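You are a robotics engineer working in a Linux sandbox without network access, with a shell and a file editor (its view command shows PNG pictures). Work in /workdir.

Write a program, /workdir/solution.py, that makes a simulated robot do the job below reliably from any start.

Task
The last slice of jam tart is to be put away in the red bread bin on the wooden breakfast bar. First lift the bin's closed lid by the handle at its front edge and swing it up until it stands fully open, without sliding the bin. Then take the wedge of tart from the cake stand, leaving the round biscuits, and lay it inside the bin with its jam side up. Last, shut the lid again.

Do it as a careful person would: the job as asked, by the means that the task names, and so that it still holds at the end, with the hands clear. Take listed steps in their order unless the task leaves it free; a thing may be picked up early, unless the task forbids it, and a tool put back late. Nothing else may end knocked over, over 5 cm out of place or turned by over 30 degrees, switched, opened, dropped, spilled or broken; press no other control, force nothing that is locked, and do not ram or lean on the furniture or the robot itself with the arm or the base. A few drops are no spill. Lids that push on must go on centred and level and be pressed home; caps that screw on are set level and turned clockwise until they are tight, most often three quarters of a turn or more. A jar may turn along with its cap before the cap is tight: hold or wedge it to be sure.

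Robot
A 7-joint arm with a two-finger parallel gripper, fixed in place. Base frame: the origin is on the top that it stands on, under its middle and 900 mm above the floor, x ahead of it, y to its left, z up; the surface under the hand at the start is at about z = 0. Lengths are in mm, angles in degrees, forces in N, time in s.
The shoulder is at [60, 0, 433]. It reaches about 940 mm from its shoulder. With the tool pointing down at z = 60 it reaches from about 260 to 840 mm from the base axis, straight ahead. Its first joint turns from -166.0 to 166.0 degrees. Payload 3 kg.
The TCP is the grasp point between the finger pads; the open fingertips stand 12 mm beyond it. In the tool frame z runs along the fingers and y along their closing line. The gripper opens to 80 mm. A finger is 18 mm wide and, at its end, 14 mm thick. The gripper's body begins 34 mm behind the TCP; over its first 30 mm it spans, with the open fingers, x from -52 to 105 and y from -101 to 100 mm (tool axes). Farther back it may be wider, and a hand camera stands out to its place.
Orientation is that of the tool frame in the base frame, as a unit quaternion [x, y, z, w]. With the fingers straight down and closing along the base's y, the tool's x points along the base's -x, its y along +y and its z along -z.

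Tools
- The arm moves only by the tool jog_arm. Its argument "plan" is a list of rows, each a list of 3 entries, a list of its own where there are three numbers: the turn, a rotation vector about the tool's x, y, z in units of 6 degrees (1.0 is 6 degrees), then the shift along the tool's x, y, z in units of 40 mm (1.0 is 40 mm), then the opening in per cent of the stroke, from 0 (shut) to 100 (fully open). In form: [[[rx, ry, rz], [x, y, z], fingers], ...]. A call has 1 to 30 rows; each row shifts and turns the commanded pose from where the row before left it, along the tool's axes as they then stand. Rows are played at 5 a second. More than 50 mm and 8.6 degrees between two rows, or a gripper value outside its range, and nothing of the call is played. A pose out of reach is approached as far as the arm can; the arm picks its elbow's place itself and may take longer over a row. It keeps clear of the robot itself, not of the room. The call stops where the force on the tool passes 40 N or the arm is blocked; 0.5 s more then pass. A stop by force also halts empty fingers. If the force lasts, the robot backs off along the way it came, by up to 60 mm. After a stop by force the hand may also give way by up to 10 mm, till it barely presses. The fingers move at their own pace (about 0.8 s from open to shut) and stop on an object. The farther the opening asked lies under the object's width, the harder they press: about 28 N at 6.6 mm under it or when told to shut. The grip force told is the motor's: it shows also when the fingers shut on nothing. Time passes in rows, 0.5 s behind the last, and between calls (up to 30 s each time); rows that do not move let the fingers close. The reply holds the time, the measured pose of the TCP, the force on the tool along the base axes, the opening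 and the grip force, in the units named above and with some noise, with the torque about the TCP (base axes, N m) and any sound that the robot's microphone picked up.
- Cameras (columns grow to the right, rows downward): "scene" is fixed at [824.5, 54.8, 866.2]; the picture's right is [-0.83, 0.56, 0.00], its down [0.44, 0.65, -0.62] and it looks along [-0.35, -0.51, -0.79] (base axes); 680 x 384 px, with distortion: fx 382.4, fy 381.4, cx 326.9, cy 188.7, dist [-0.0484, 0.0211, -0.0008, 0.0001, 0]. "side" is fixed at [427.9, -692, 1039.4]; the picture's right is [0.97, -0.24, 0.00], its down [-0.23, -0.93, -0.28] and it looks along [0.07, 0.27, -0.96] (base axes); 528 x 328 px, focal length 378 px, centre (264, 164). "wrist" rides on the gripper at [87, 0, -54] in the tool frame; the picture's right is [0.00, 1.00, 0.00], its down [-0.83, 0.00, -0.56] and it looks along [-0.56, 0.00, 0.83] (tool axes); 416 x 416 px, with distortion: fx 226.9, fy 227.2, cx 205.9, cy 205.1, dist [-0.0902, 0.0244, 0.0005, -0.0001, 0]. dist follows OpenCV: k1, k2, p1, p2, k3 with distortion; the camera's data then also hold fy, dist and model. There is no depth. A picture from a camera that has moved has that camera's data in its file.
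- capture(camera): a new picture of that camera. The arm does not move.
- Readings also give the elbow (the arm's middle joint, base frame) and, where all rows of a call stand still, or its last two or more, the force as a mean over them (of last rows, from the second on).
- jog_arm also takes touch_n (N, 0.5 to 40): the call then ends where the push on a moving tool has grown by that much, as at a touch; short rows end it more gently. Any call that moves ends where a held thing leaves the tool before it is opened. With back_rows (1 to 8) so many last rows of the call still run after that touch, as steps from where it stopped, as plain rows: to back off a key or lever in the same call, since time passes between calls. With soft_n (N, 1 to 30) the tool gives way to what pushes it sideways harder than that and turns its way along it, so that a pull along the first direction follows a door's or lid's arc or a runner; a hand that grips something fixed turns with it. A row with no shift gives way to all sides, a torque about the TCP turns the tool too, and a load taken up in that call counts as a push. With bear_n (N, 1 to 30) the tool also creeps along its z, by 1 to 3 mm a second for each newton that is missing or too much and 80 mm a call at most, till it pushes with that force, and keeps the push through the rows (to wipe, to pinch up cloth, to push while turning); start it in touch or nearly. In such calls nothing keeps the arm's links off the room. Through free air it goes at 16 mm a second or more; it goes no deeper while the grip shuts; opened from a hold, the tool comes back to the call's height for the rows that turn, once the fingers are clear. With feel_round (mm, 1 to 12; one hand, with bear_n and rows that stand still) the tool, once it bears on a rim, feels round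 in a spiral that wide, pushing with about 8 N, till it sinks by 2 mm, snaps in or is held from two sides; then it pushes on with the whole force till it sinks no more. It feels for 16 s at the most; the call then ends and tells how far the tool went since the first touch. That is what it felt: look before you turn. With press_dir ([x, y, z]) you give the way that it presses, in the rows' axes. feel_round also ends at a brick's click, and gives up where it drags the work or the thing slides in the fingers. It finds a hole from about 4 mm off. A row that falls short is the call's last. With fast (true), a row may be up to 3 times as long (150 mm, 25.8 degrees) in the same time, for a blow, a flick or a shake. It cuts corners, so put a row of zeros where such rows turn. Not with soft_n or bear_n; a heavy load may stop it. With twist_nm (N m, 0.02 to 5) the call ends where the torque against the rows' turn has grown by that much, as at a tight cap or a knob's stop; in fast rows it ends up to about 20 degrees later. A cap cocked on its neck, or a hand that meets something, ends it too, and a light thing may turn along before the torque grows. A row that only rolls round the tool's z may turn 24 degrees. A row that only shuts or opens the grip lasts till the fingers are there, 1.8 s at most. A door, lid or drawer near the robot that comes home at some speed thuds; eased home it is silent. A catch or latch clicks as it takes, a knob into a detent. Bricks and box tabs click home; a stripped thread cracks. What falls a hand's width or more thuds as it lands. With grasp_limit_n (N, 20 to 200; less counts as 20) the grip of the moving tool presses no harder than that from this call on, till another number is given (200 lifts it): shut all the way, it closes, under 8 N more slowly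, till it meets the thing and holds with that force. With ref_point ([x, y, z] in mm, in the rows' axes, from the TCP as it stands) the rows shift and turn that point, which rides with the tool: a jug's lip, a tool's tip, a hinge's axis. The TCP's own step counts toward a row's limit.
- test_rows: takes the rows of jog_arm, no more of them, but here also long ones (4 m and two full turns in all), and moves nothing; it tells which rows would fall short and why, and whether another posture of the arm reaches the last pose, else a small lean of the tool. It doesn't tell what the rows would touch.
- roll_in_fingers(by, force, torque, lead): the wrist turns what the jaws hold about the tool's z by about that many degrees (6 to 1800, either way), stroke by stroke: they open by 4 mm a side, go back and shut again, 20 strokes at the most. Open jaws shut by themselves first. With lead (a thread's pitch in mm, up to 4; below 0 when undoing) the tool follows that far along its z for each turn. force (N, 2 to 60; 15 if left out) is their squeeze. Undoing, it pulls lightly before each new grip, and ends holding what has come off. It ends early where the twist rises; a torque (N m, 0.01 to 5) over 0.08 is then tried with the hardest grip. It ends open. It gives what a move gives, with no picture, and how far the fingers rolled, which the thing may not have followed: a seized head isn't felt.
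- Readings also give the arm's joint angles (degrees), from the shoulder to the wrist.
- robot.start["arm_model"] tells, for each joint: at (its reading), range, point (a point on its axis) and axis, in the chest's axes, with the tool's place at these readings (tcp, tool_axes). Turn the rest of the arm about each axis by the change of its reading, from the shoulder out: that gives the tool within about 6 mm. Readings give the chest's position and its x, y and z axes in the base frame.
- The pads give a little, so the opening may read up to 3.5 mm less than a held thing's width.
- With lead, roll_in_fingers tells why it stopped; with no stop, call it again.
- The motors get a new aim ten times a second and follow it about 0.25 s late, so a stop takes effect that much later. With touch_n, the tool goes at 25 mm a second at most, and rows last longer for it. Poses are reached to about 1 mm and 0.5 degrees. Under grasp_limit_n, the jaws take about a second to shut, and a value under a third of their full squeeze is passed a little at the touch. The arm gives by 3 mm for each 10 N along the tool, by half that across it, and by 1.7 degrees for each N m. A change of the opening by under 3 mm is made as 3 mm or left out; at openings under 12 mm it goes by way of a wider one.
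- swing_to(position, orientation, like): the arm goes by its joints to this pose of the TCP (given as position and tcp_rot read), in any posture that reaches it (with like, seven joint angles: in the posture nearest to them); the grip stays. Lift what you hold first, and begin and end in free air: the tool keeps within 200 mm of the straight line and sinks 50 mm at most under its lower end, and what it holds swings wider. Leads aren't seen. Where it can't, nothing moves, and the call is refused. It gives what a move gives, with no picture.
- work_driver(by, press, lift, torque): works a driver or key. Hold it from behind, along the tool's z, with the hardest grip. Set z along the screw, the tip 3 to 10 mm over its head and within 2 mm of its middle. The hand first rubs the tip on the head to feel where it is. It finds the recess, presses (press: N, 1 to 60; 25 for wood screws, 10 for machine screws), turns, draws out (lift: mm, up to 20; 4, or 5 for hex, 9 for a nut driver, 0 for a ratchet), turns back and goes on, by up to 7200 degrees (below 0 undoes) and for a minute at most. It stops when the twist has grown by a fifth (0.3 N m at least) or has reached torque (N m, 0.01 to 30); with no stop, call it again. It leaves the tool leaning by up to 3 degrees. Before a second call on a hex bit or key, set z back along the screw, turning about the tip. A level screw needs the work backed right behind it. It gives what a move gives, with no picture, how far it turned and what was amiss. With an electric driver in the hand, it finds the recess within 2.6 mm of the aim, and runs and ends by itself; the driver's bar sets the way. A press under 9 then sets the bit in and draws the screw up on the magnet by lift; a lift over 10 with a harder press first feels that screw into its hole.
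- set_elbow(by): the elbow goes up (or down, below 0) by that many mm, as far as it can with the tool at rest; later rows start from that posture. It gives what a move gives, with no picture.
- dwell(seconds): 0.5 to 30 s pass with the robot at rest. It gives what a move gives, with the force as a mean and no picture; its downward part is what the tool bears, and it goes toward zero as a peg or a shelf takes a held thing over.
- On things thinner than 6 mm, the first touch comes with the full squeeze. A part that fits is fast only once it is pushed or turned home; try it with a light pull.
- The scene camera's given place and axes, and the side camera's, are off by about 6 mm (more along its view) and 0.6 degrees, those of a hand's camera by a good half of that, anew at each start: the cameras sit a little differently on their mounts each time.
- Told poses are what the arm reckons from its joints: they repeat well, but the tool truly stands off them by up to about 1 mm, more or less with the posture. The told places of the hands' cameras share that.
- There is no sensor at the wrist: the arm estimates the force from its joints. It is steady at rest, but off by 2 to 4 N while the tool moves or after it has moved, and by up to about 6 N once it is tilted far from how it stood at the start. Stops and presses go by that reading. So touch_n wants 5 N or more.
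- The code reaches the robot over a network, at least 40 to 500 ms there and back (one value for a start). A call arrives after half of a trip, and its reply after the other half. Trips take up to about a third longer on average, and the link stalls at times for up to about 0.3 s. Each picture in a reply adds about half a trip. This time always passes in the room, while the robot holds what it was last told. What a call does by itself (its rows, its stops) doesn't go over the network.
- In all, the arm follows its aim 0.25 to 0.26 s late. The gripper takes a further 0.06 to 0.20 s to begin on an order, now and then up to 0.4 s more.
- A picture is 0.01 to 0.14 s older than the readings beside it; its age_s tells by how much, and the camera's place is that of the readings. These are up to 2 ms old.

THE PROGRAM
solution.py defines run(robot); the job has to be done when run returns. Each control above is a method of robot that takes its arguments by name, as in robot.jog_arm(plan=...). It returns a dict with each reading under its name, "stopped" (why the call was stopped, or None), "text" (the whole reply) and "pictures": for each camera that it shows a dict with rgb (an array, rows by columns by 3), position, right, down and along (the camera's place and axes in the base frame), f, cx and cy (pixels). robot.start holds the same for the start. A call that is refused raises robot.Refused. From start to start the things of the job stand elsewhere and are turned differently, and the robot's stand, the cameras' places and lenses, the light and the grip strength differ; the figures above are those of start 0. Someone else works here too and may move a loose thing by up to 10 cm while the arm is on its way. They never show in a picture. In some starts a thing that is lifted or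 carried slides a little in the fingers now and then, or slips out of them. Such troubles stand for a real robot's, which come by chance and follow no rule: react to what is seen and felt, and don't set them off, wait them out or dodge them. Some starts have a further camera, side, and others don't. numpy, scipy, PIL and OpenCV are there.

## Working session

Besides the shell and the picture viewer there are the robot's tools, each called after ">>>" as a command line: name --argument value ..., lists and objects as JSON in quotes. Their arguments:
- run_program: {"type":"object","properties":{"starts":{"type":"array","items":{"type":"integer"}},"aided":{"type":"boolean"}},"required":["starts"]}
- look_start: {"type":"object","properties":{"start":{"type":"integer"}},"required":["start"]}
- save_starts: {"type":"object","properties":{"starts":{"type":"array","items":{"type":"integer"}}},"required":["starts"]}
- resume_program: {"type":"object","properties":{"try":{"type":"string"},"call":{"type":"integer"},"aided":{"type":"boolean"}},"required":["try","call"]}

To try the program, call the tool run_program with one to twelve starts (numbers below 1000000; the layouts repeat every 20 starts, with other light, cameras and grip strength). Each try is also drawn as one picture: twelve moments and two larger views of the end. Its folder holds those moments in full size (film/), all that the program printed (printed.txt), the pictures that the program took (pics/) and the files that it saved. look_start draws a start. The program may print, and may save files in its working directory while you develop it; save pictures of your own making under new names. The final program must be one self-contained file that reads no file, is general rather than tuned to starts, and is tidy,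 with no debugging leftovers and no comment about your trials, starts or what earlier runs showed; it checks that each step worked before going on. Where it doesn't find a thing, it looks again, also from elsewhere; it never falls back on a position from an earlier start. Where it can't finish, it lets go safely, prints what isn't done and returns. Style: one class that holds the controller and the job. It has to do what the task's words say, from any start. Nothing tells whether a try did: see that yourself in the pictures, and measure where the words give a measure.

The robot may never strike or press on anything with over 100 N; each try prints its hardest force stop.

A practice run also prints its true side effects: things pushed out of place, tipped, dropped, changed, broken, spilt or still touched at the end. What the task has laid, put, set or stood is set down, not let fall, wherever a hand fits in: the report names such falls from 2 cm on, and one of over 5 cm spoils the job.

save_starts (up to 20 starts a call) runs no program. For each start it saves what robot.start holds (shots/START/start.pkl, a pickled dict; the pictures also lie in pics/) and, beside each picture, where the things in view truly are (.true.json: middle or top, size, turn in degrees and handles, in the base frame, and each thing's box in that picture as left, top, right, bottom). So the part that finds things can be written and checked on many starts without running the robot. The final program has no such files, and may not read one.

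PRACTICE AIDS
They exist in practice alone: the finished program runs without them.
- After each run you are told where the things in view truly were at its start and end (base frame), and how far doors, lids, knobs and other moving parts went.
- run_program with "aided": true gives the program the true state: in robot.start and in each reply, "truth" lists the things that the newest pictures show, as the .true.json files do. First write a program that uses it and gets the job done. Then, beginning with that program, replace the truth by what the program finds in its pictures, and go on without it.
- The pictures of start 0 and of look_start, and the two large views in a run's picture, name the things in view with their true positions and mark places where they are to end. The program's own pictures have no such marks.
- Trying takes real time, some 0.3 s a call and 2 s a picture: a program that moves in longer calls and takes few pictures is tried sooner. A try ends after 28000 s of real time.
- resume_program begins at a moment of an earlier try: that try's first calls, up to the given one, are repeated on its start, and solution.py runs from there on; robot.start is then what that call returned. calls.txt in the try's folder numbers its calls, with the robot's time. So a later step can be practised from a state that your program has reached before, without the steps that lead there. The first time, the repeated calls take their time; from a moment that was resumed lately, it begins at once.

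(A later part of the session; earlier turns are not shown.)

View /workdir/dev/m_scene0.png

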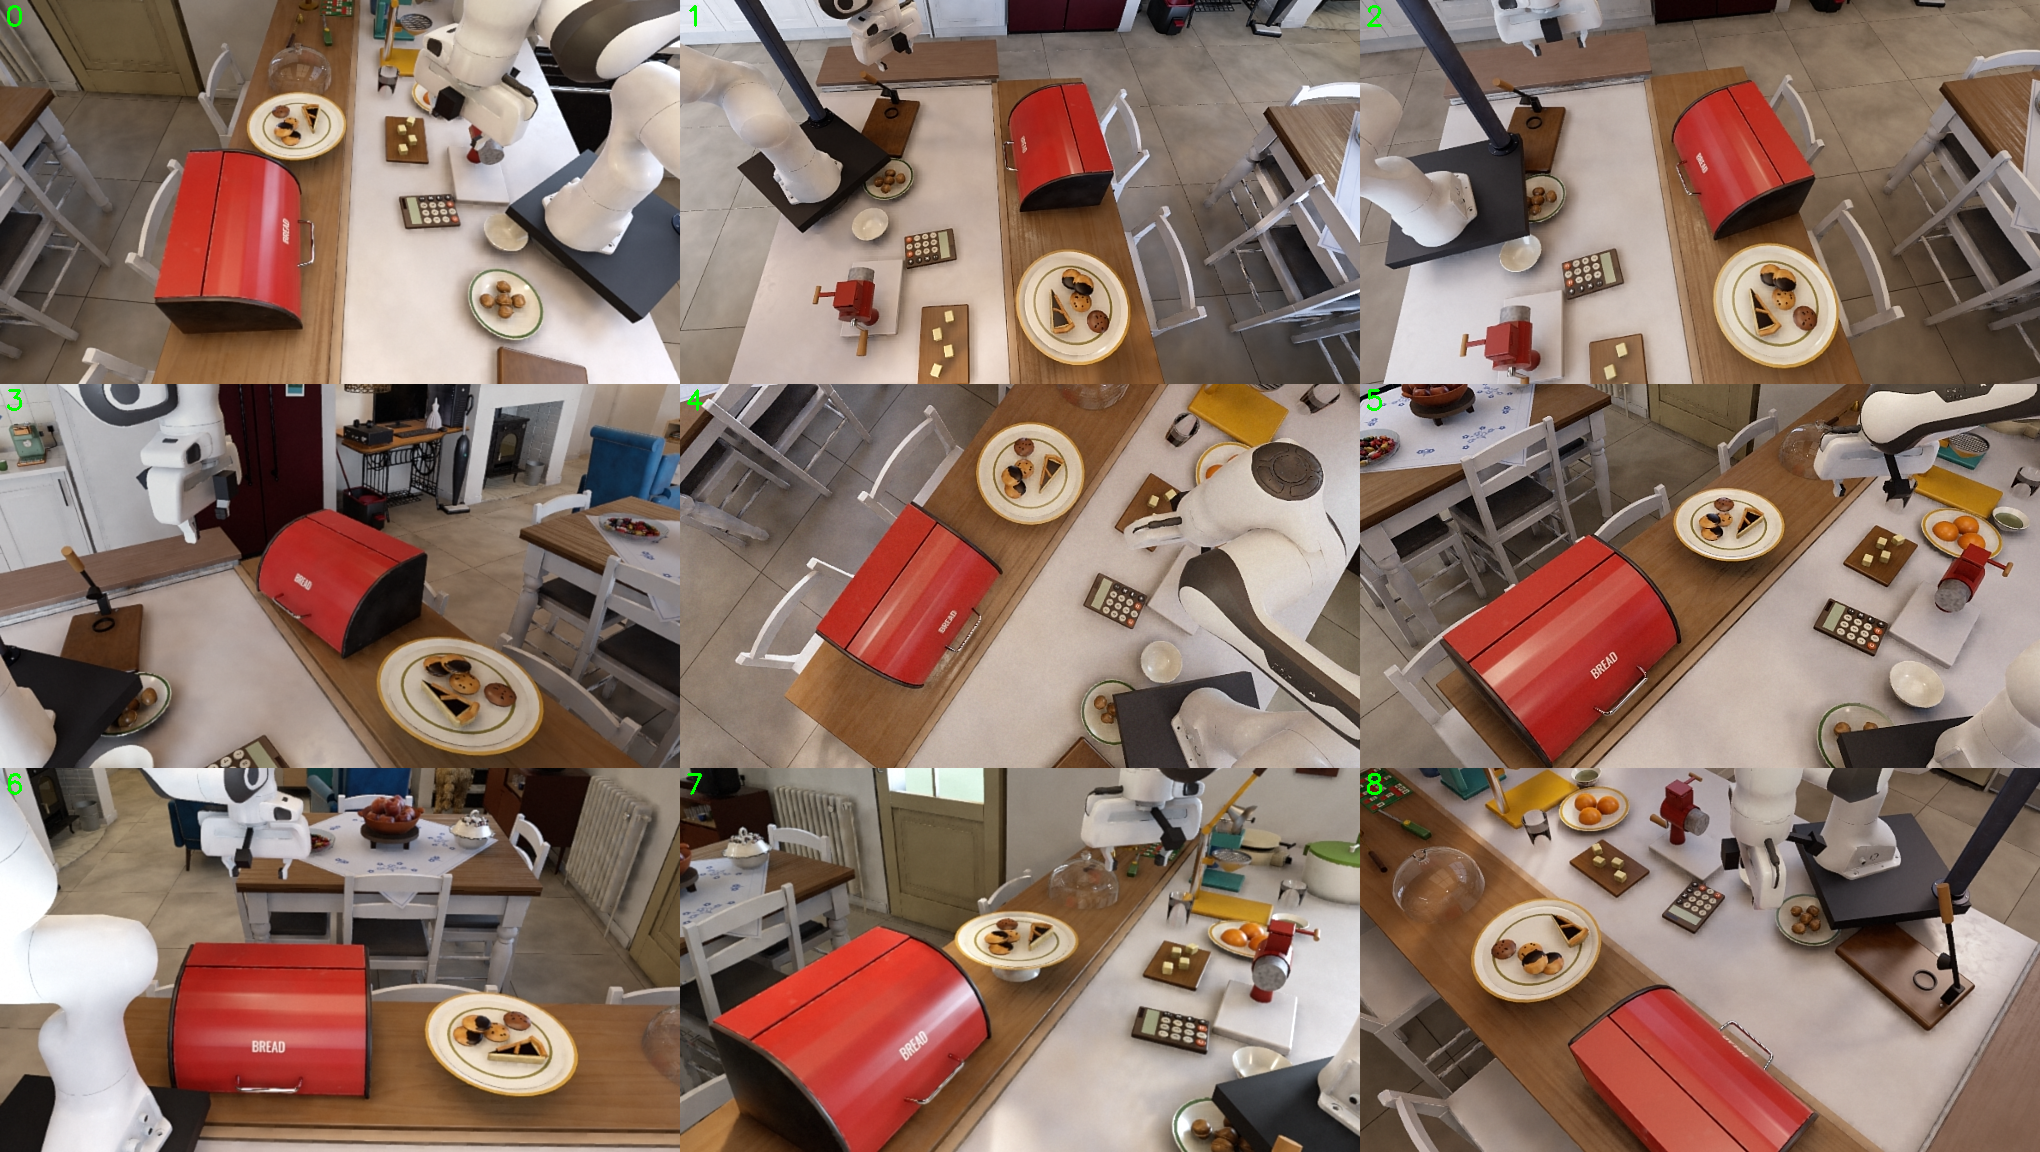

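View /workdir/dev/m_scene1.png

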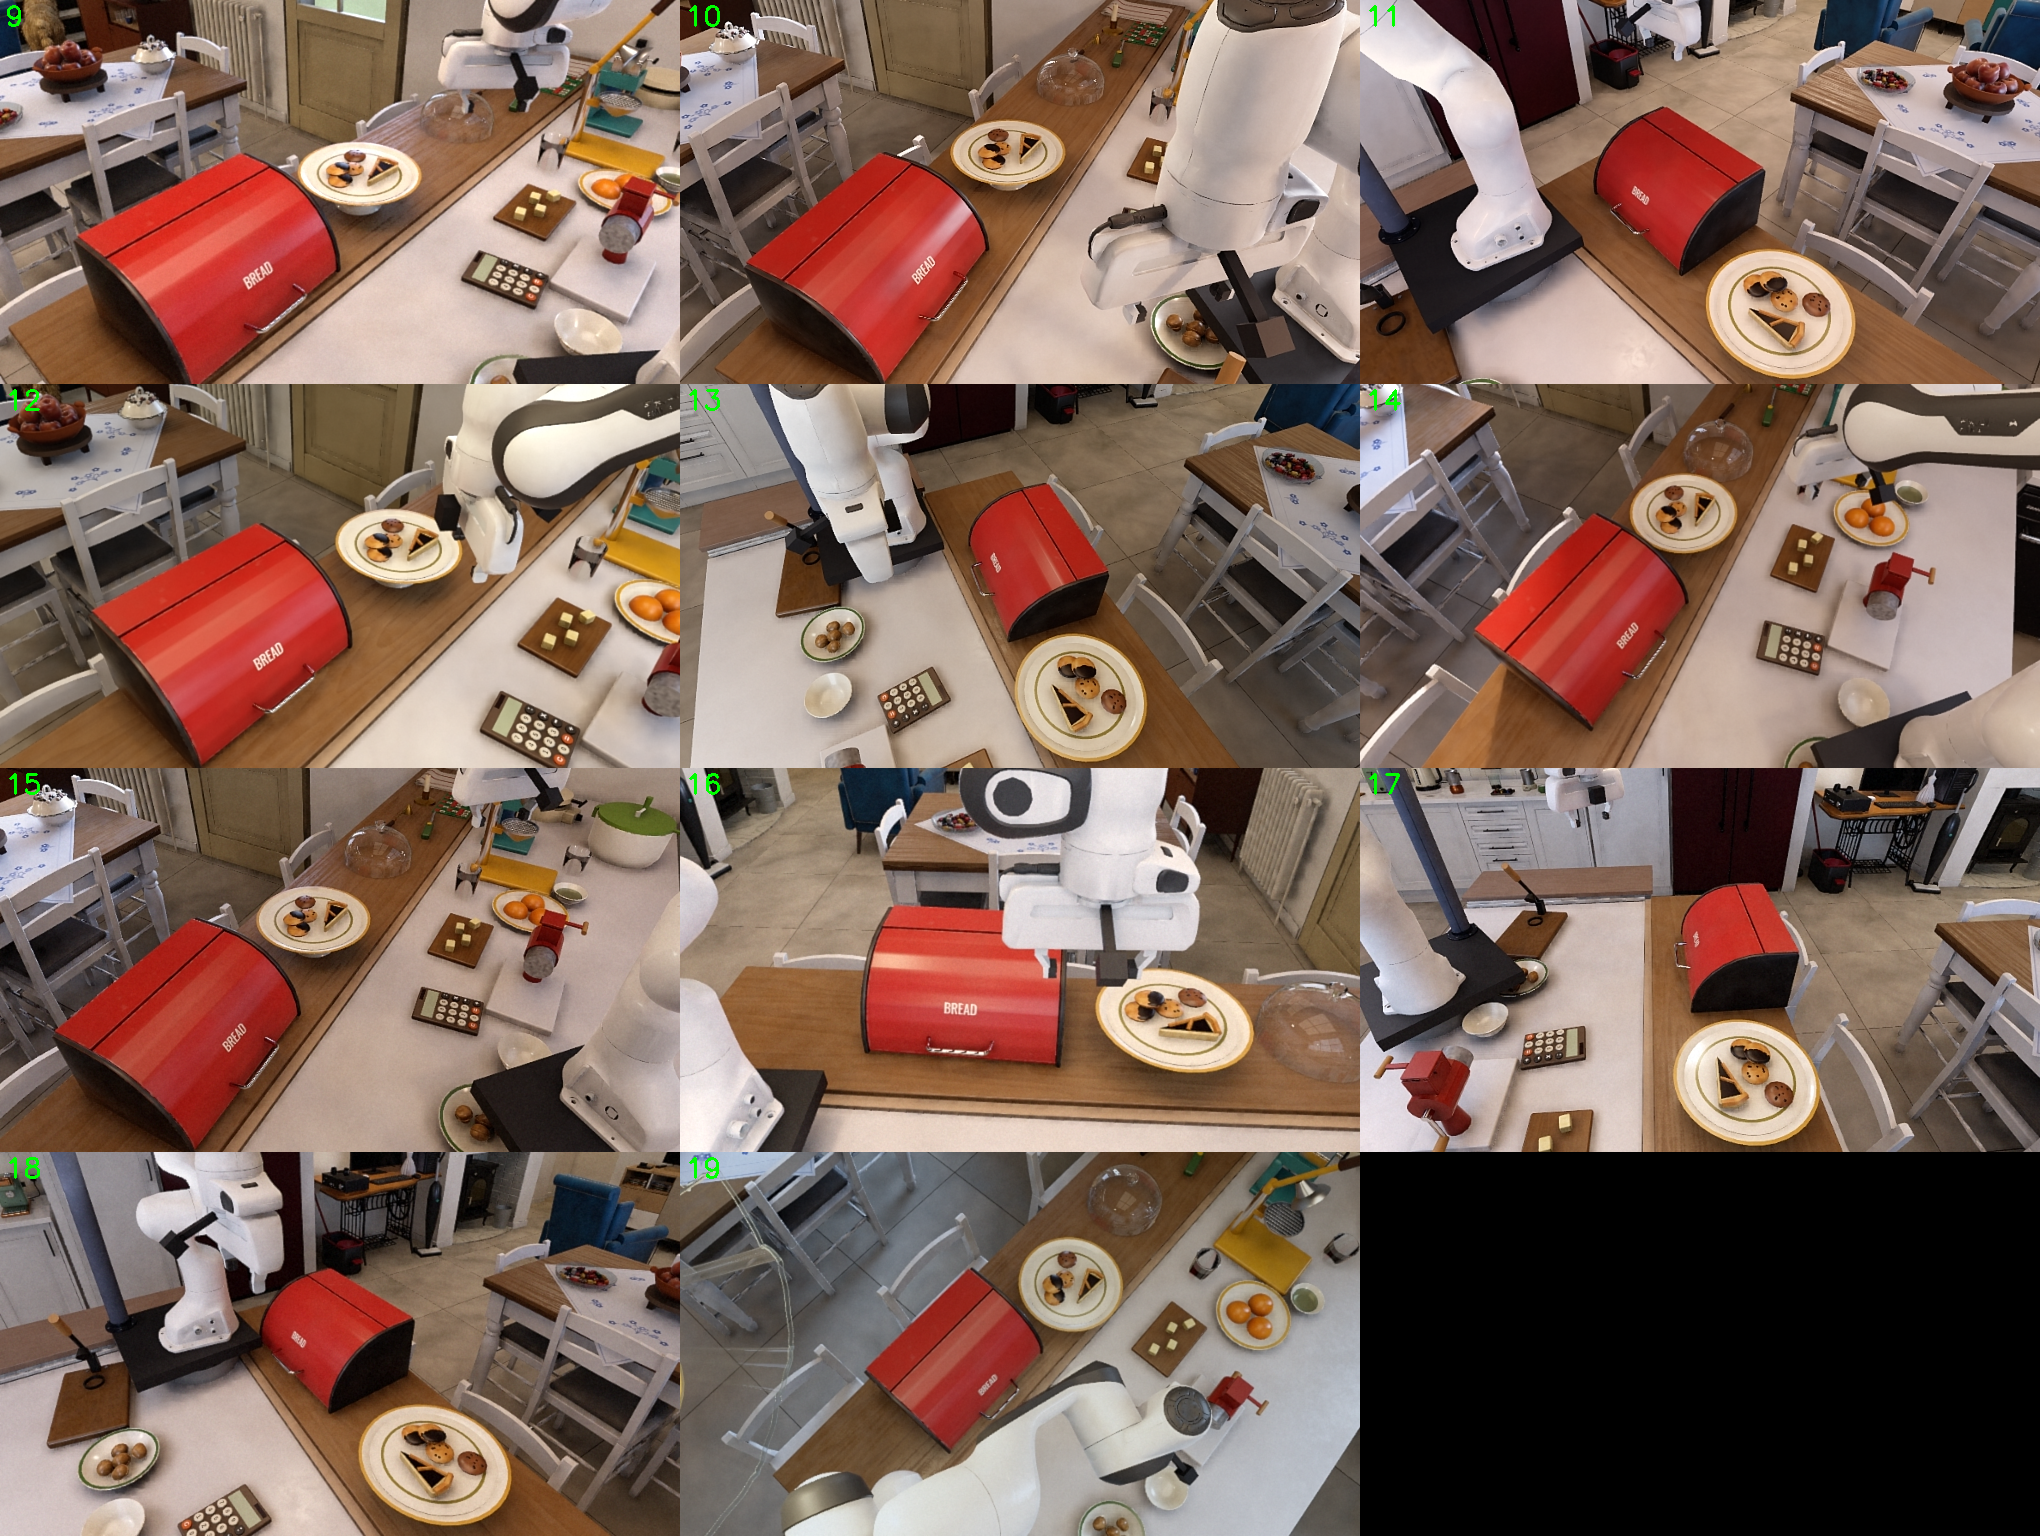

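View /workdir/dev/m_wrist.png

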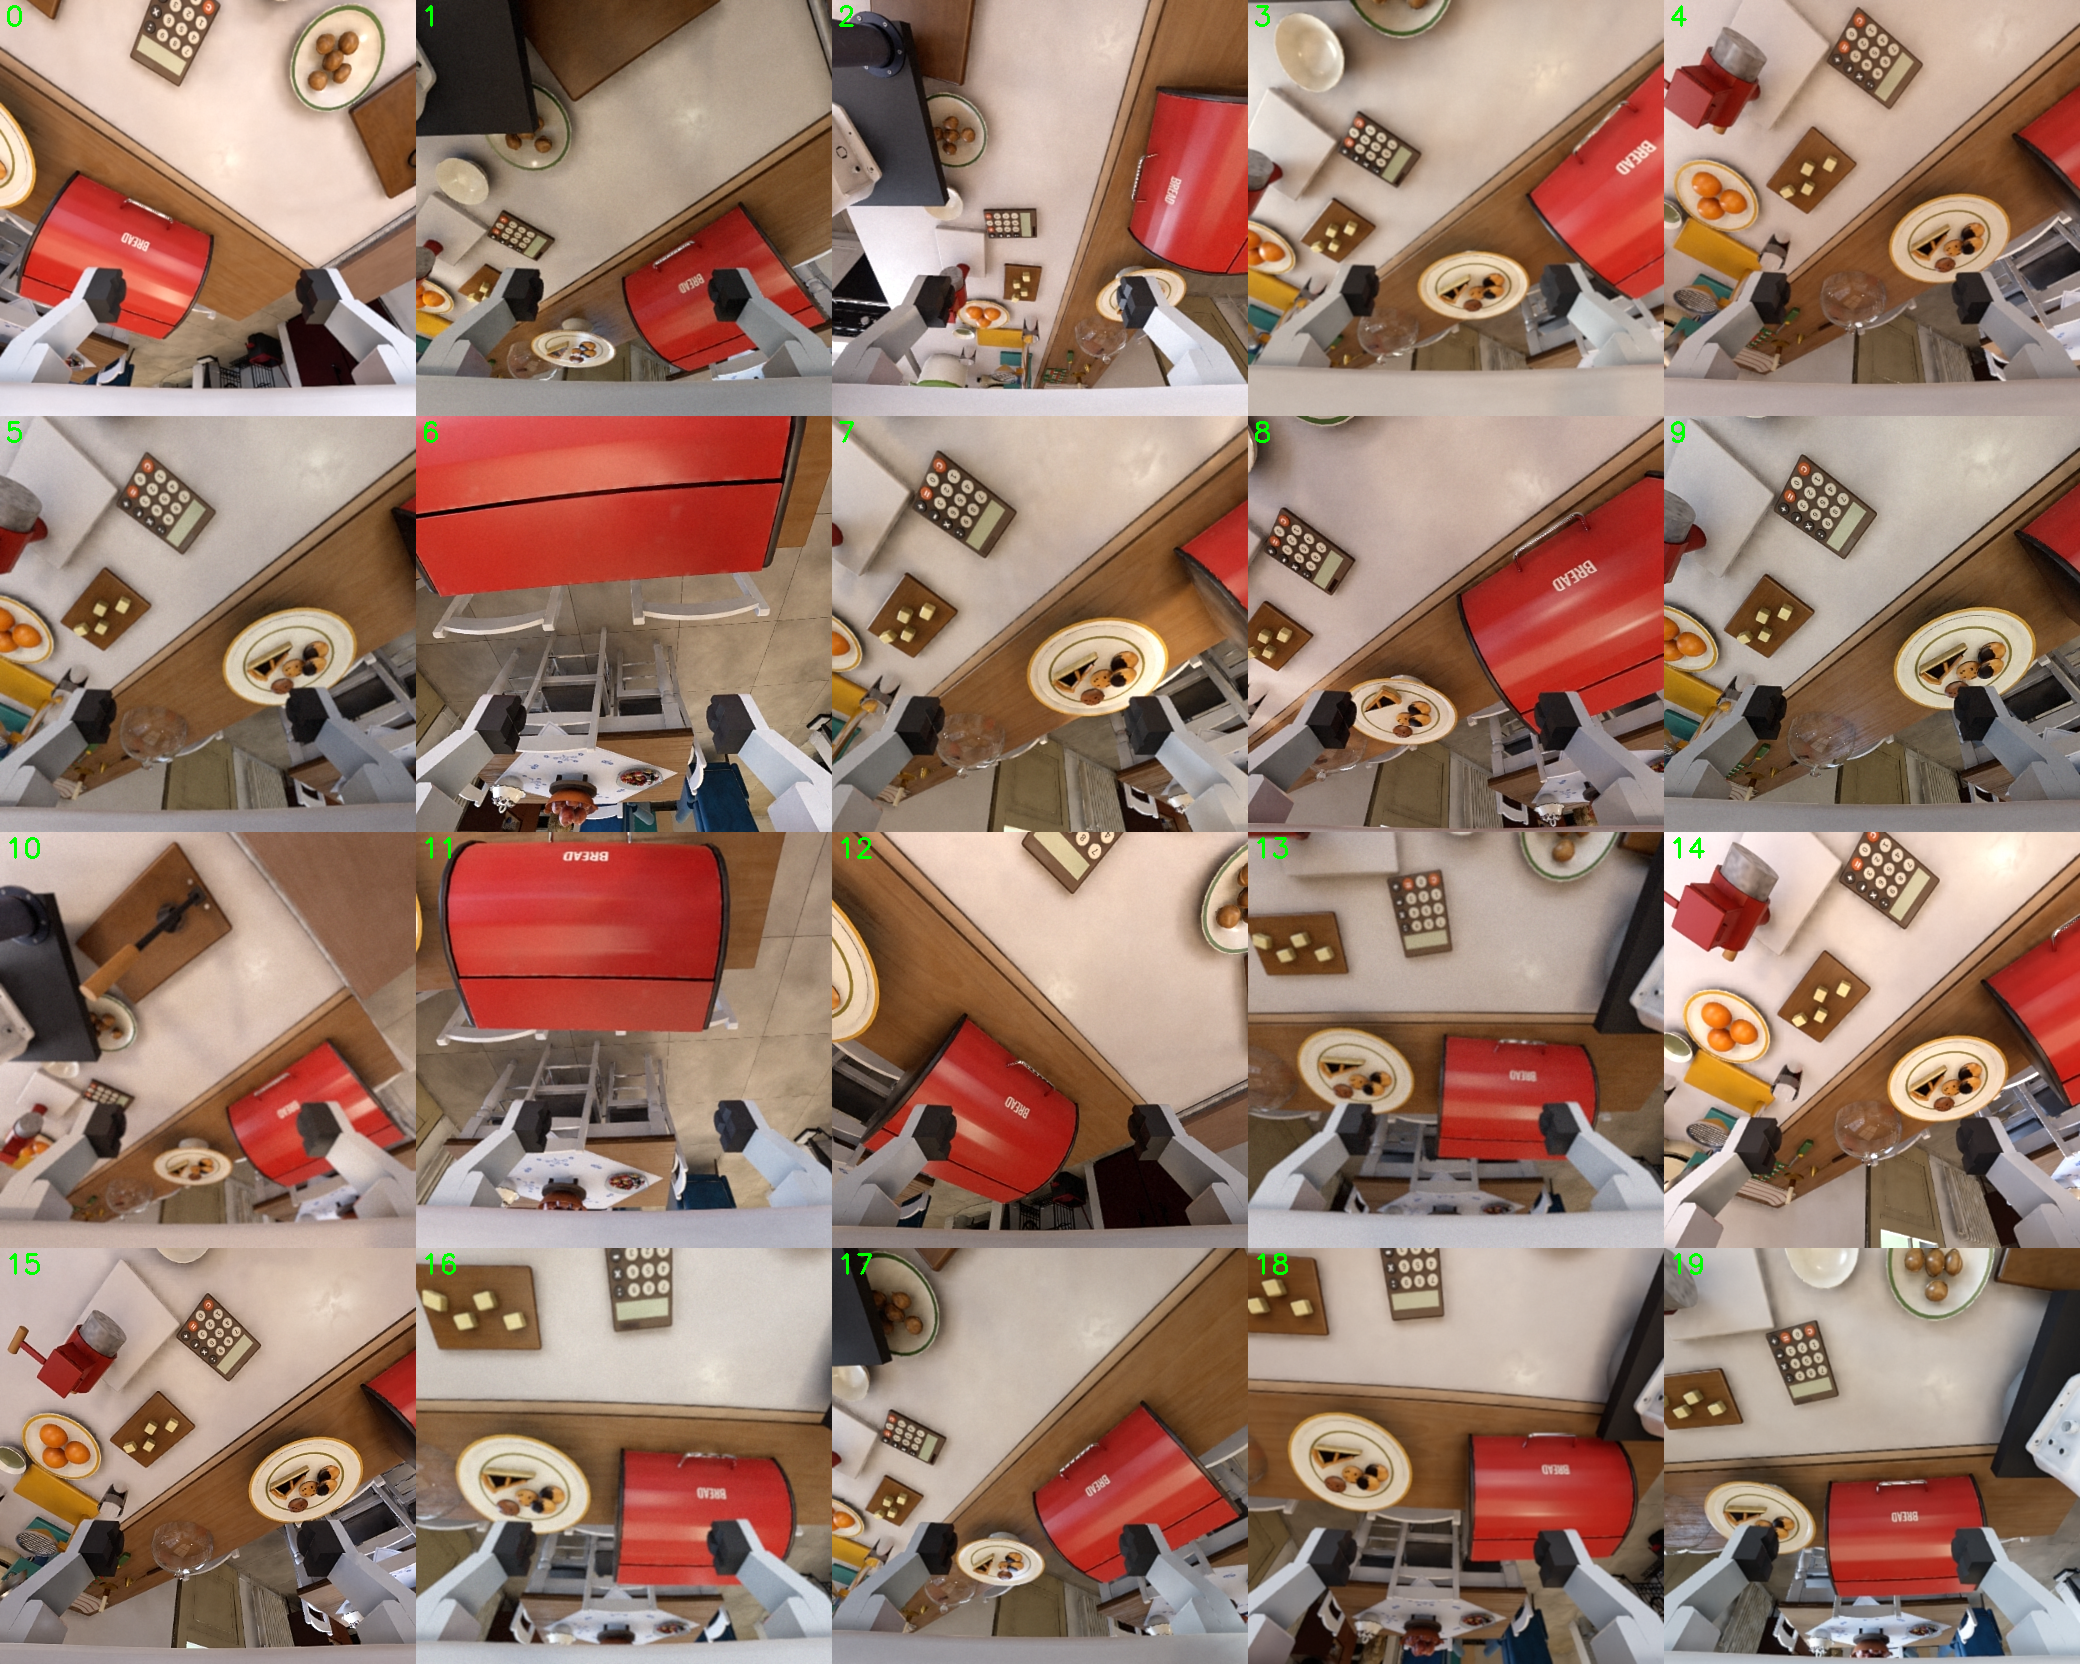

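View /workdir/dev/m_side0.png

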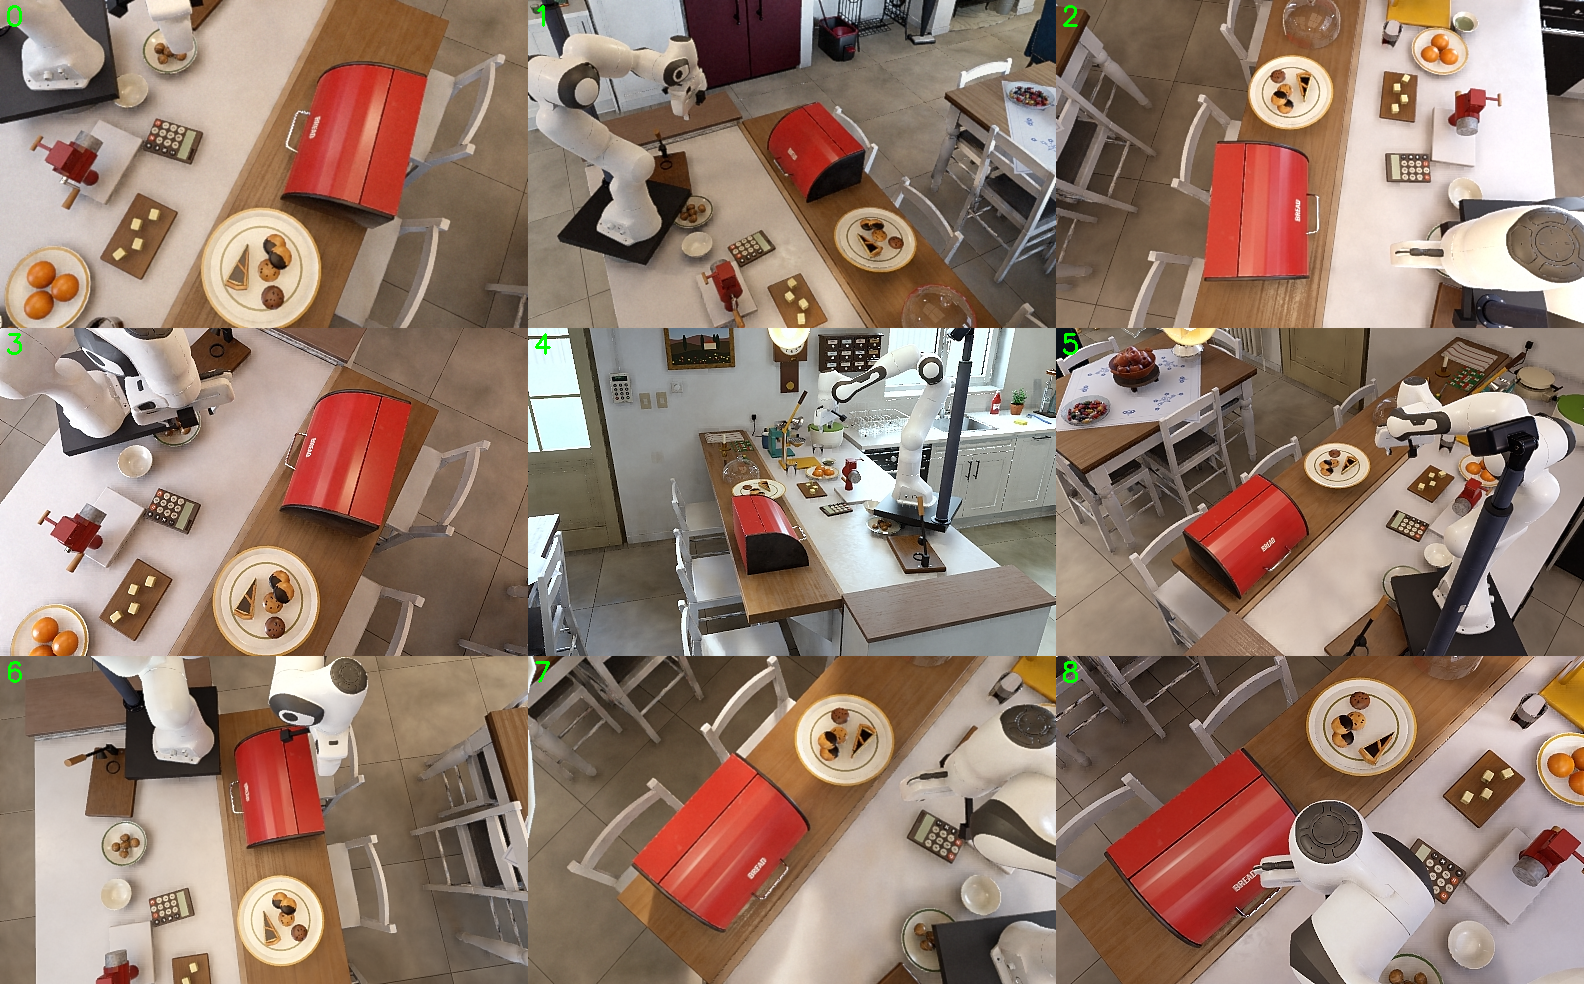

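```bash
cd /workdir && cat > dev/kin.py <<'E'
import pickle,json,glob,numpy as np
from scipy.spatial.transform import Rotation as Rot
def load(s):
    d=pickle.load(open(f'/workdir/shots/{s}/start.pkl','rb'))
    T={}
    for f in glob.glob(f'/workdir/shots/{s}/pics/*.true.json'):
        for t in json.load(open(f))['things']: T[t['name']]=t
    return d,T
class Arm:
    def __init__(s,start):
        m=start['arm_model']; c=np.array(start['chest position'])
        s.at=np.radians(m['at']); s.lim=np.radians(m['range'])
        s.pt=np.array(m['point'])+c; s.ax=np.array(m['axis']); s.ax/=np.linalg.norm(s.ax,axis=1)[:,None]
        s.p0=np.array(m['tcp'])+c; s.R0=np.array(m['tool_axes']).T
    def fk(s,q):
        R=np.eye(3);t=np.zeros(3);P=[];A=[]
        for i in range(7):
            P.append(R@s.pt[i]+t);A.append(R@s.ax[i])
            Ri=Rot.from_rotvec(s.ax[i]*(q[i]-s.at[i])).as_matrix()
            t=t+R@(s.pt[i]-Ri@s.pt[i]);R=R@Ri
        return R@s.p0+t,R@s.R0,np.array(P),np.array(A)
if __name__=='__main__':
    np.set_printoptions(precision=2,suppress=True)
    for s in (0,1,6):
        d,T=load(s);a=Arm(d)
        p,R,P,A=a.fk(np.zeros(7));print(p,R,P,A,sep='\n')
    for s in range(20):
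        d,T=load(s);print(s,d['joint angles'],d['chest position'])
E
python3 dev/kin.py
cat > solution.py <<'E'
import numpy as np, pickle, json
from scipy.spatial.transform import Rotation as Rot, Slerp
np.set_printoptions(precision=1,suppress=True,linewidth=200)
Z=np.array([0,0,1.])
class J:
    def __init__(s,r):
        s.r=r; s.last=r.start; s.grip=100; s.sync(); s.n=0
    def sync(s):
        s.p=np.array(s.last['position'],float); s.R=Rot.from_quat(s.last['tcp_rot']).as_matrix()
    def rows(s,poses,grip,step=40,turn=7):
        rows=[];p,R=s.p,s.R
        for p1,R1 in poses:
            rv=Rot.from_matrix(R.T@R1).as_rotvec()
            n=max(1,int(np.ceil(max(np.linalg.norm(p1-p)/step,np.degrees(np.linalg.norm(rv))/turn))))
            dp=(p1-p)/n
            for i in range(n):
                rows.append([list(np.degrees(rv/n)/6),list(R.T@dp/40),grip]); R=R@Rot.from_rotvec(rv/n).as_matrix()
            p=p1
        return rows
    def go(s,poses,grip=None,step=40,turn=7,tag='',**kw):
        if grip is not None: s.grip=grip
        rows=s.rows(poses,s.grip,step,turn)
        for i in range(0,len(rows),30):
            s.last=s.r.jog_arm(plan=rows[i:i+30],**kw)
            if s.last['stopped']: break
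        s.sync(); l=s.last
        print(tag,'err',s.p-poses[-1][0],np.degrees(Rot.from_matrix(s.R.T@poses[-1][1]).as_rotvec()),'F',l['ft_force'],'gap',l['finger_gap'],l['finger_force'],'q',l['joint angles'],l['stopped'],list(l.get('pictures',{})),l['clock'])
    def cap(s,c):
        r=s.r.capture(camera=c); pickle.dump(r,open(f'cap{s.n}_{c}.pkl','wb')); s.n+=1; return r
def frame(z,x):
    z=z/np.linalg.norm(z); x=x-z*(x@z); x/=np.linalg.norm(x); return np.c_[x,np.cross(z,x),z]
def run(robot):
    j=J(robot)
    print(robot.start.keys()); 
    tr=robot.start['truth']; print(type(tr))
    T={t['name']:t for t in (tr['things'] if isinstance(tr,dict) else tr)}
    lid=T['bread bin lid']; piv=np.array(lid['pivot']); h=np.array(lid['handles'][0])
    n=h-piv; n[2]=0; n/=np.linalg.norm(n); w=np.cross(Z,n)
    tart=np.array(T['jam tart slice']['centre'])
    # look at tart
    R=frame(-Z,n)
    j.go([(tart+n*60+Z*200,R)],tag='over tart'); print(j.last['text']); j.cap('wrist')
    j.go([(tart+n*0+Z*70,R)],tag='over tart'); j.cap('wrist')
    j.go([(tart+n*60+Z*250,R)],tag='over tart')
    j.go([(h+n*60+Z*250,R)],tag='over h'); j.cap('wrist')
    j.go([(h+n*60+Z*80,R)],tag='over h'); j.cap('wrist')
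    j.go([(h+n*60+Z*200,R)],tag='over h')
    def tool(el,sg=1):
        e=np.radians(el); return frame(-(n*np.cos(e)+Z*np.sin(e)),w*sg)
    sg=1 if w@j.R[:,0]>0 else -1
    sg=1
    r=np.linalg.norm(h-piv); a0=np.degrees(np.arcsin((h-piv)[2]/r))
    def hp(a): a=np.radians(a); return piv+r*(n*np.cos(a)+Z*np.sin(a))
    R=tool(52,sg)
    print(robot.test_rows(plan=j.rows([(h-R[:,2]*100,R)],40)))
    j.go([(h-R[:,2]*100,R)],grip=35,tag='pre'); j.cap('wrist')
    j.go([(h-R[:,2]*30,R)],tag='pre'); j.cap('wrist')
    j.go([(h,R)],step=10,tag='at',touch_n=10); j.cap('wrist'); j.cap('side')
    j.go([(h,R)],grip=0,tag='shut')
    for a in np.arange(6,79,6):
        j.go([(hp(a0+a-3),R),(hp(a0+a),R)],tag=f'open{a}')
        print([ (t['now'],t['handles']) for t in j.last.get('truth',[]) if t['name']=='bread bin lid'])
        if j.last['stopped']: break
    j.cap('wrist'); j.cap('scene')
    j.go([(j.p,R)],grip=35,tag='rel')
    j.go([(j.p-R[:,2]*80,R)],tag='back')
    R=frame(-Z-0.3*n,n)
    j.go([(piv+n*260+Z*230,R)],grip=100,tag='look'); j.cap('wrist'); j.cap('scene'); j.cap('side')
    R=frame(-Z-0.5*n,n)
    j.go([(piv+n*260+Z*110,R)],tag='look'); j.cap('wrist')
E
```

```text
[ -28.08   -0.12 1339.94]
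[[ 1.  0.  0.]
 [-0.  1. -0.]
 [-0.  0.  1.]]
[[  60.     -0.1   432.9 ]
 [  60.     -0.1   432.9 ]
 [  60.03   -0.12  748.92]
 [ 142.48   -0.14  748.94]
 [  60.     -0.11 1132.94]
 [  60.     -0.11 1132.94]
 [ -28.05   -0.11 1239.94]]
[[ 0.  0.  1.]
 [ 0.  1.  0.]
 [-0. -0.  1.]
 [ 0.  1.  0.]
 [ 0. -0.  1.]
 [ 0.  1.  0.]
 [ 0. -0.  1.]]
[ -28.03   -0.04 1339.92]
[[ 1. -0. -0.]
 [ 0.  1.  0.]
 [ 0. -0.  1.]]
[[  60.      0.    432.9 ]
 [  60.      0.    432.9 ]
 [  59.99   -0.    748.94]
 [ 142.5     0.04  748.89]
 [  59.96    0.04 1132.87]
 [  59.96    0.04 1132.87]
 [ -28.03   -0.02 1239.92]]
[[ 0.  0.  1.]
 [-0.  1.  0.]
 [ 0. -0.  1.]
 [-0.  1. -0.]
 [ 0.  0.  1.]
 [-0.  1. -0.]
 [-0.  0.  1.]]
[ -28.02   -0.02 1340.01]
[[ 1. -0.  0.]
 [ 0.  1.  0.]
 [-0. -0.  1.]]
[[  59.9     0.    433.  ]
 [  59.9     0.    433.  ]
 [  59.91   -0.02  749.07]
 [ 142.42    0.    749.05]
 [  59.96    0.02 1133.02]
 [  59.96    0.02 1133.02]
 [ -28.12   -0.01 1240.01]]
[[ 0.  0.  1.]
 [-0.  1.  0.]
 [-0.  0.  1.]
 [-0.  1.  0.]
 [-0. -0.  1.]
 [-0.  1.  0.]
 [ 0.  0.  1.]]
0 [-27.8, -29.3, -4.3, 147.3, -2.4, 61.9, -30.4] [-0.0, -0.1, 432.9]
1 [75.8, -30.2, 2.2, 155.4, 1.3, 54.8, 76.9] [-0.0, -0.0, 432.9]
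2 [64.9, -24.8, 35.4, 133.5, 15.2, 67.9, 91.9] [0.1, 0.1, 432.9]
3 [48.4, -27.9, 1.5, 151.3, 0.8, 56.7, 49.2] [-0.0, -0.0, 432.9]
4 [16.8, -21.8, 1.8, 140.6, 0.8, 61.2, 18.1] [0.1, 0.2, 432.9]
5 [16.4, -18.4, 1.8, 143.7, 0.7, 54.6, 17.5] [0.0, -0.0, 433.0]
6 [7.9, -19.3, -31.0, 144.6, -12.3, 52.8, -14.1] [-0.1, -0.0, 433.0]
7 [41.4, -15.3, -6.4, 144.3, -2.2, 51.0, 36.5] [-0.0, 0.1, 432.9]
8 [41.8, -10.7, 1.6, 138.7, 0.4, 51.9, 43.1] [0.1, 0.0, 433.1]
9 [24.6, -16.0, 2.2, 144.9, 1.1, 50.9, 26.4] [-0.0, 0.1, 432.9]
10 [58.3, -13.1, 48.9, 125.3, 11.0, 63.9, 101.5] [-0.1, -0.1, 433.2]
11 [-10.8, -28.5, -0.7, 144.9, -0.2, 63.5, -11.2] [0.2, -0.1, 433.1]
12 [-44.2, -3.2, -1.4, 132.1, -0.1, 51.1, -45.5] [0.1, 0.1, 433.2]
13 [-101.4, -16.6, 0.0, 134.0, 0.0, 62.6, -101.4] [-0.1, 0.0, 433.0]
14 [12.1, -21.2, 2.3, 140.1, 0.9, 61.1, 13.7] [0.1, -0.0, 433.0]
15 [29.6, -38.4, -12.8, 147.4, -8.4, 70.5, 22.3] [-0.1, 0.0, 433.1]
16 [-91.6, -0.7, -0.6, 123.4, 0.0, 57.2, -92.3] [-0.2, -0.1, 432.8]
17 [76.3, -8.8, 2.9, 126.6, 0.5, 62.2, 78.9] [0.0, 0.1, 432.9]
18 [-98.7, -15.4, -0.2, 130.1, -0.1, 65.3, -98.9] [-0.0, -0.1, 432.8]
19 [-108.4, -19.2, -1.1, 140.1, -0.4, 59.1, -109.1] [0.1, -0.0, 433.0]
```

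>>> run_program --starts '[0]' --aided true

```text
start 0: the program ran to its end; ended at 46 s after 42 calls; force stops 0; side effects: none; picture: runs/002_start0/film.png
truly, at the start (base frame, mm): bread bin lid middle [674.0, -382.0, 136.0], turned to -0.0 degrees (shut 0.0, open 78.0); jam tart slice middle [382.0, -660.0, 109.0], turned -117.0 degrees; bread bin middle [730.0, -417.0, 113.0], turned -122.0 degrees; calculator key 7 middle [293.0, -244.0, 16.0], slid to -0.0 (shut 0.0, open 3.0); calculator key 4 middle [272.0, -231.0, 16.0], slid to -0.0 (shut 0.0, open 3.0); calculator key 8 middle [280.0, -264.0, 16.0], slid to -0.0 (shut 0.0, open 3.0); calculator key 5 middle [259.0, -252.0, 16.0], slid to -0.0 (shut 0.0, open 3.0); calculator key 1 middle [251.0, -218.0, 16.0], slid to -0.0 (shut 0.0, open 3.0); calculator key 9 middle [268.0, -285.0, 16.0], slid to -0.0 (shut 0.0, open 3.0); calculator key 2 middle [238.0, -239.0, 16.0], slid to -0.0 (shut 0.0, open 3.0); grater presser middle [25.0, -313.0, 196.0], turned to -0.0 degrees (shut 0.0, open 120.0); calculator key 6 middle [247.0, -272.0, 16.0], slid to -0.0 (shut 0.0, open 3.0); calculator clear key middle [230.0, -206.0, 16.0], slid to -0.0 (shut 0.0, open 3.0); calculator divide key middle [256.0, -305.0, 16.0], slid to -0.0 (shut 0.0, open 3.0); calculator middle [262.0, -267.0, 7.0], turned -121.0 degrees; calculator key 3 middle [226.0, -260.0, 16.0], slid to -0.0 (shut 0.0, open 3.0)
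truly, at the end (base frame, mm): bread bin lid middle [836.0, -482.0, 160.0], turned to 78.0 degrees (shut 0.0, open 78.0); jam tart slice middle [382.0, -660.0, 109.0], turned -117.0 degrees; bread bin top [738.0, -421.0, 30.0], turned -122.0 degrees; bread bin middle [730.0, -417.0, 113.0], turned -122.0 degrees; calculator key 7 middle [293.0, -244.0, 16.0], slid to -0.0 (shut 0.0, open 3.0); calculator key 8 middle [280.0, -264.0, 16.0], slid to -0.0 (shut 0.0, open 3.0); calculator key 9 middle [268.0, -285.0, 16.0], slid to -0.0 (shut 0.0, open 3.0); calculator key 4 middle [272.0, -231.0, 16.0], slid to -0.0 (shut 0.0, open 3.0); calculator middle [262.0, -267.0, 7.0], turned -121.0 degrees; calculator divide key middle [256.0, -305.0, 16.0], slid to -0.0 (shut 0.0, open 3.0); calculator key 5 middle [259.0, -252.0, 16.0], slid to -0.0 (shut 0.0, open 3.0); calculator key 6 middle [247.0, -272.0, 16.0], slid to -0.0 (shut 0.0, open 3.0); calculator key 1 middle [251.0, -218.0, 16.0], slid to -0.0 (shut 0.0, open 3.0); calculator times key middle [235.0, -293.0, 16.0], slid to -0.0 (shut 0.0, open 3.0); dipped biscuit middle [473.0, -631.0, 106.0], turned -149.0 degrees; calculator key 2 middle [238.0, -239.0, 16.0], slid to -0.0 (shut 0.0, open 3.0)
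truly, parts that move: bread bin lid turns from 0 (shut) to 78 (open) degrees: -0 at the start, -0 to 78 on the way, 78 at the end; calculator key 7 slides from 0 (shut) to 3 (open) mm: -0 at the start, -0 to -0 on the way, -0 at the end; calculator key 4 slides from 0 (shut) to 3 (open) mm: -0 at the start, -0 to -0 on the way, -0 at the end; calculator key 8 slides from 0 (shut) to 3 (open) mm: -0 at the start, -0 to -0 on the way, -0 at the end; calculator key 5 slides from 0 (shut) to 3 (open) mm: -0 at the start, -0 to -0 on the way, -0 at the end; calculator key 1 slides from 0 (shut) to 3 (open) mm: -0 at the start, -0 to -0 on the way, -0 at the end; calculator key 9 slides from 0 (shut) to 3 (open) mm: -0 at the start, -0 to -0 on the way, -0 at the end; calculator key 2 slides from 0 (shut) to 3 (open) mm: -0 at the start, -0 to -0 on the way, -0 at the end
None [] 24.8
[(11.7, [[608.0, -341.0, 113.0]])]
open18 err [-0.5 -0.   0.4] [-0.1  0.1 -0. ] F [-4.6, -4.7, -3.9] gap 7.9 27.8 q [-28.4, 46.0, -5.7, 119.7, -9.3, -24.0, -79.4] None [] 25.9
[(18.1, [[616.0, -346.0, 133.0]])]
open24 err [-0.8  0.2  0.5] [-0.1  0.1 -0. ] F [-5.8, -3.5, -2.5] gap 7.9 27.6 q [-29.0, 44.1, -5.2, 118.7, -10.1, -21.1, -79.1] None [] 26.9
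[(24.1, [[626.0, -352.0, 151.0]])]
open30 err [0.  0.1 1.4] [ 0.2 -0.1 -0.1] F [-6.4, -2.9, -1.0] gap 7.9 28.3 q [-29.5, 42.6, -4.7, 116.9, -10.6, -17.6, -78.7] None [] 28.1
[(30.3, [[638.0, -360.0, 169.0]])]
open36 err [ 0.1 -0.1  1.2] [-0.2 -0.   0. ] F [-7.6, -3.4, 0.6] gap 7.9 27.6 q [-30.5, 42.1, -3.8, 114.5, -11.3, -15.1, -78.6] None [] 29.1
[(36.3, [[652.0, -368.0, 184.0]])]
open42 err [ 0.8 -0.6  0.8] [-0.3  0.1  0. ] F [-5.6, -3.8, 1.6] gap 7.9 27.8 q [-31.6, 42.1, -2.6, 111.3, -11.9, -11.9, -78.6] None [] 30.2
[(42.5, [[666.0, -377.0, 198.0]])]
open48 err [-0.5  0.2 -0.5] [ 0.1  0.1 -0. ] F [-6.1, -3.8, 2.2] gap 7.9 28.2 q [-33.0, 42.4, -1.0, 107.8, -12.5, -8.3, -78.7] None [] 31.4
[(47.9, [[680.0, -386.0, 208.0]])]
open54 err [ 0.2 -0.3 -0.4] [ 0.4 -0.1 -0. ] F [-5.4, -5.1, 1.2] gap 7.9 28.1 q [-33.8, 43.5, 0.2, 103.3, -12.6, -4.6, -79.0] None [] 32.5
[(54.1, [[697.0, -396.0, 218.0]])]
open60 err [ 0.1 -0.1 -0.5] [0.  0.1 0.1] F [-5.2, -5.0, 0.2] gap 7.9 27.8 q [-34.8, 45.3, 1.5, 98.6, -12.7, -1.9, -79.6] None [] 33.5
[(60.1, [[714.0, -407.0, 226.0]])]
open66 err [-0.1  0.5 -1. ] [-0.3 -0.1 -0.1] F [-4.0, -6.1, -3.1] gap 7.9 27.9 q [-33.7, 47.5, 1.1, 93.6, -7.7, 0.7, -83.7] None [] 34.7
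[(65.9, [[731.0, -417.0, 231.0]])]
open72 err [ 0.2  0.4 -0.5] [-0.  -0.   0.1] F [-4.7, -4.8, -2.7] gap 7.9 27.8 q [-34.3, 50.5, 2.1, 87.0, -7.7, 4.6, -84.3] None [] 35.8
[(72.1, [[750.0, -429.0, 235.0]])]
open78 err [-0.2  0.5 -0.1] [ 0.1 -0.1  0. ] F [-6.3, -3.2, -2.8] gap 7.9 28.3 q [-34.4, 53.9, 2.5, 80.0, -7.6, 8.3, -84.6] None [] 36.9
[(78.0, [[768.0, -440.0, 236.0]])]
rel err [2.5 1.9 1.7] [ 0.1 -0.1  0. ] F [-0.1, -0.6, -1.0] gap 28.1 0.1 q [-34.0, 53.9, 2.3, 79.8, -7.6, 8.5, -84.3] None [] 39.3
back err [-0.9  0.2 -0.4] [-0.2  0.2  0.4] F [0.4, -0.1, 0.1] gap 28.1 0.0 q [-35.2, 38.8, 3.1, 97.3, -8.4, 5.6, -84.0] None [] 40.4
look err [ 1.2  0.3 -0.1] [ 0.1 -0.1 -0.6] F [1.1, 0.2, -0.2] gap 79.9 0.1 q [-9.1, 16.1, -21.0, 133.1, 18.1, 16.0, -12.9] None [] 44.0
look err [-0.1 -0.3  0.7] [-0.1  0.3  0.2] F [-0.3, -1.5, 0.6] gap 79.9 0.0 q [-39.3, 35.6, 13.5, 132.0, 32.0, -16.5, -31.7] None [] 46.1
```

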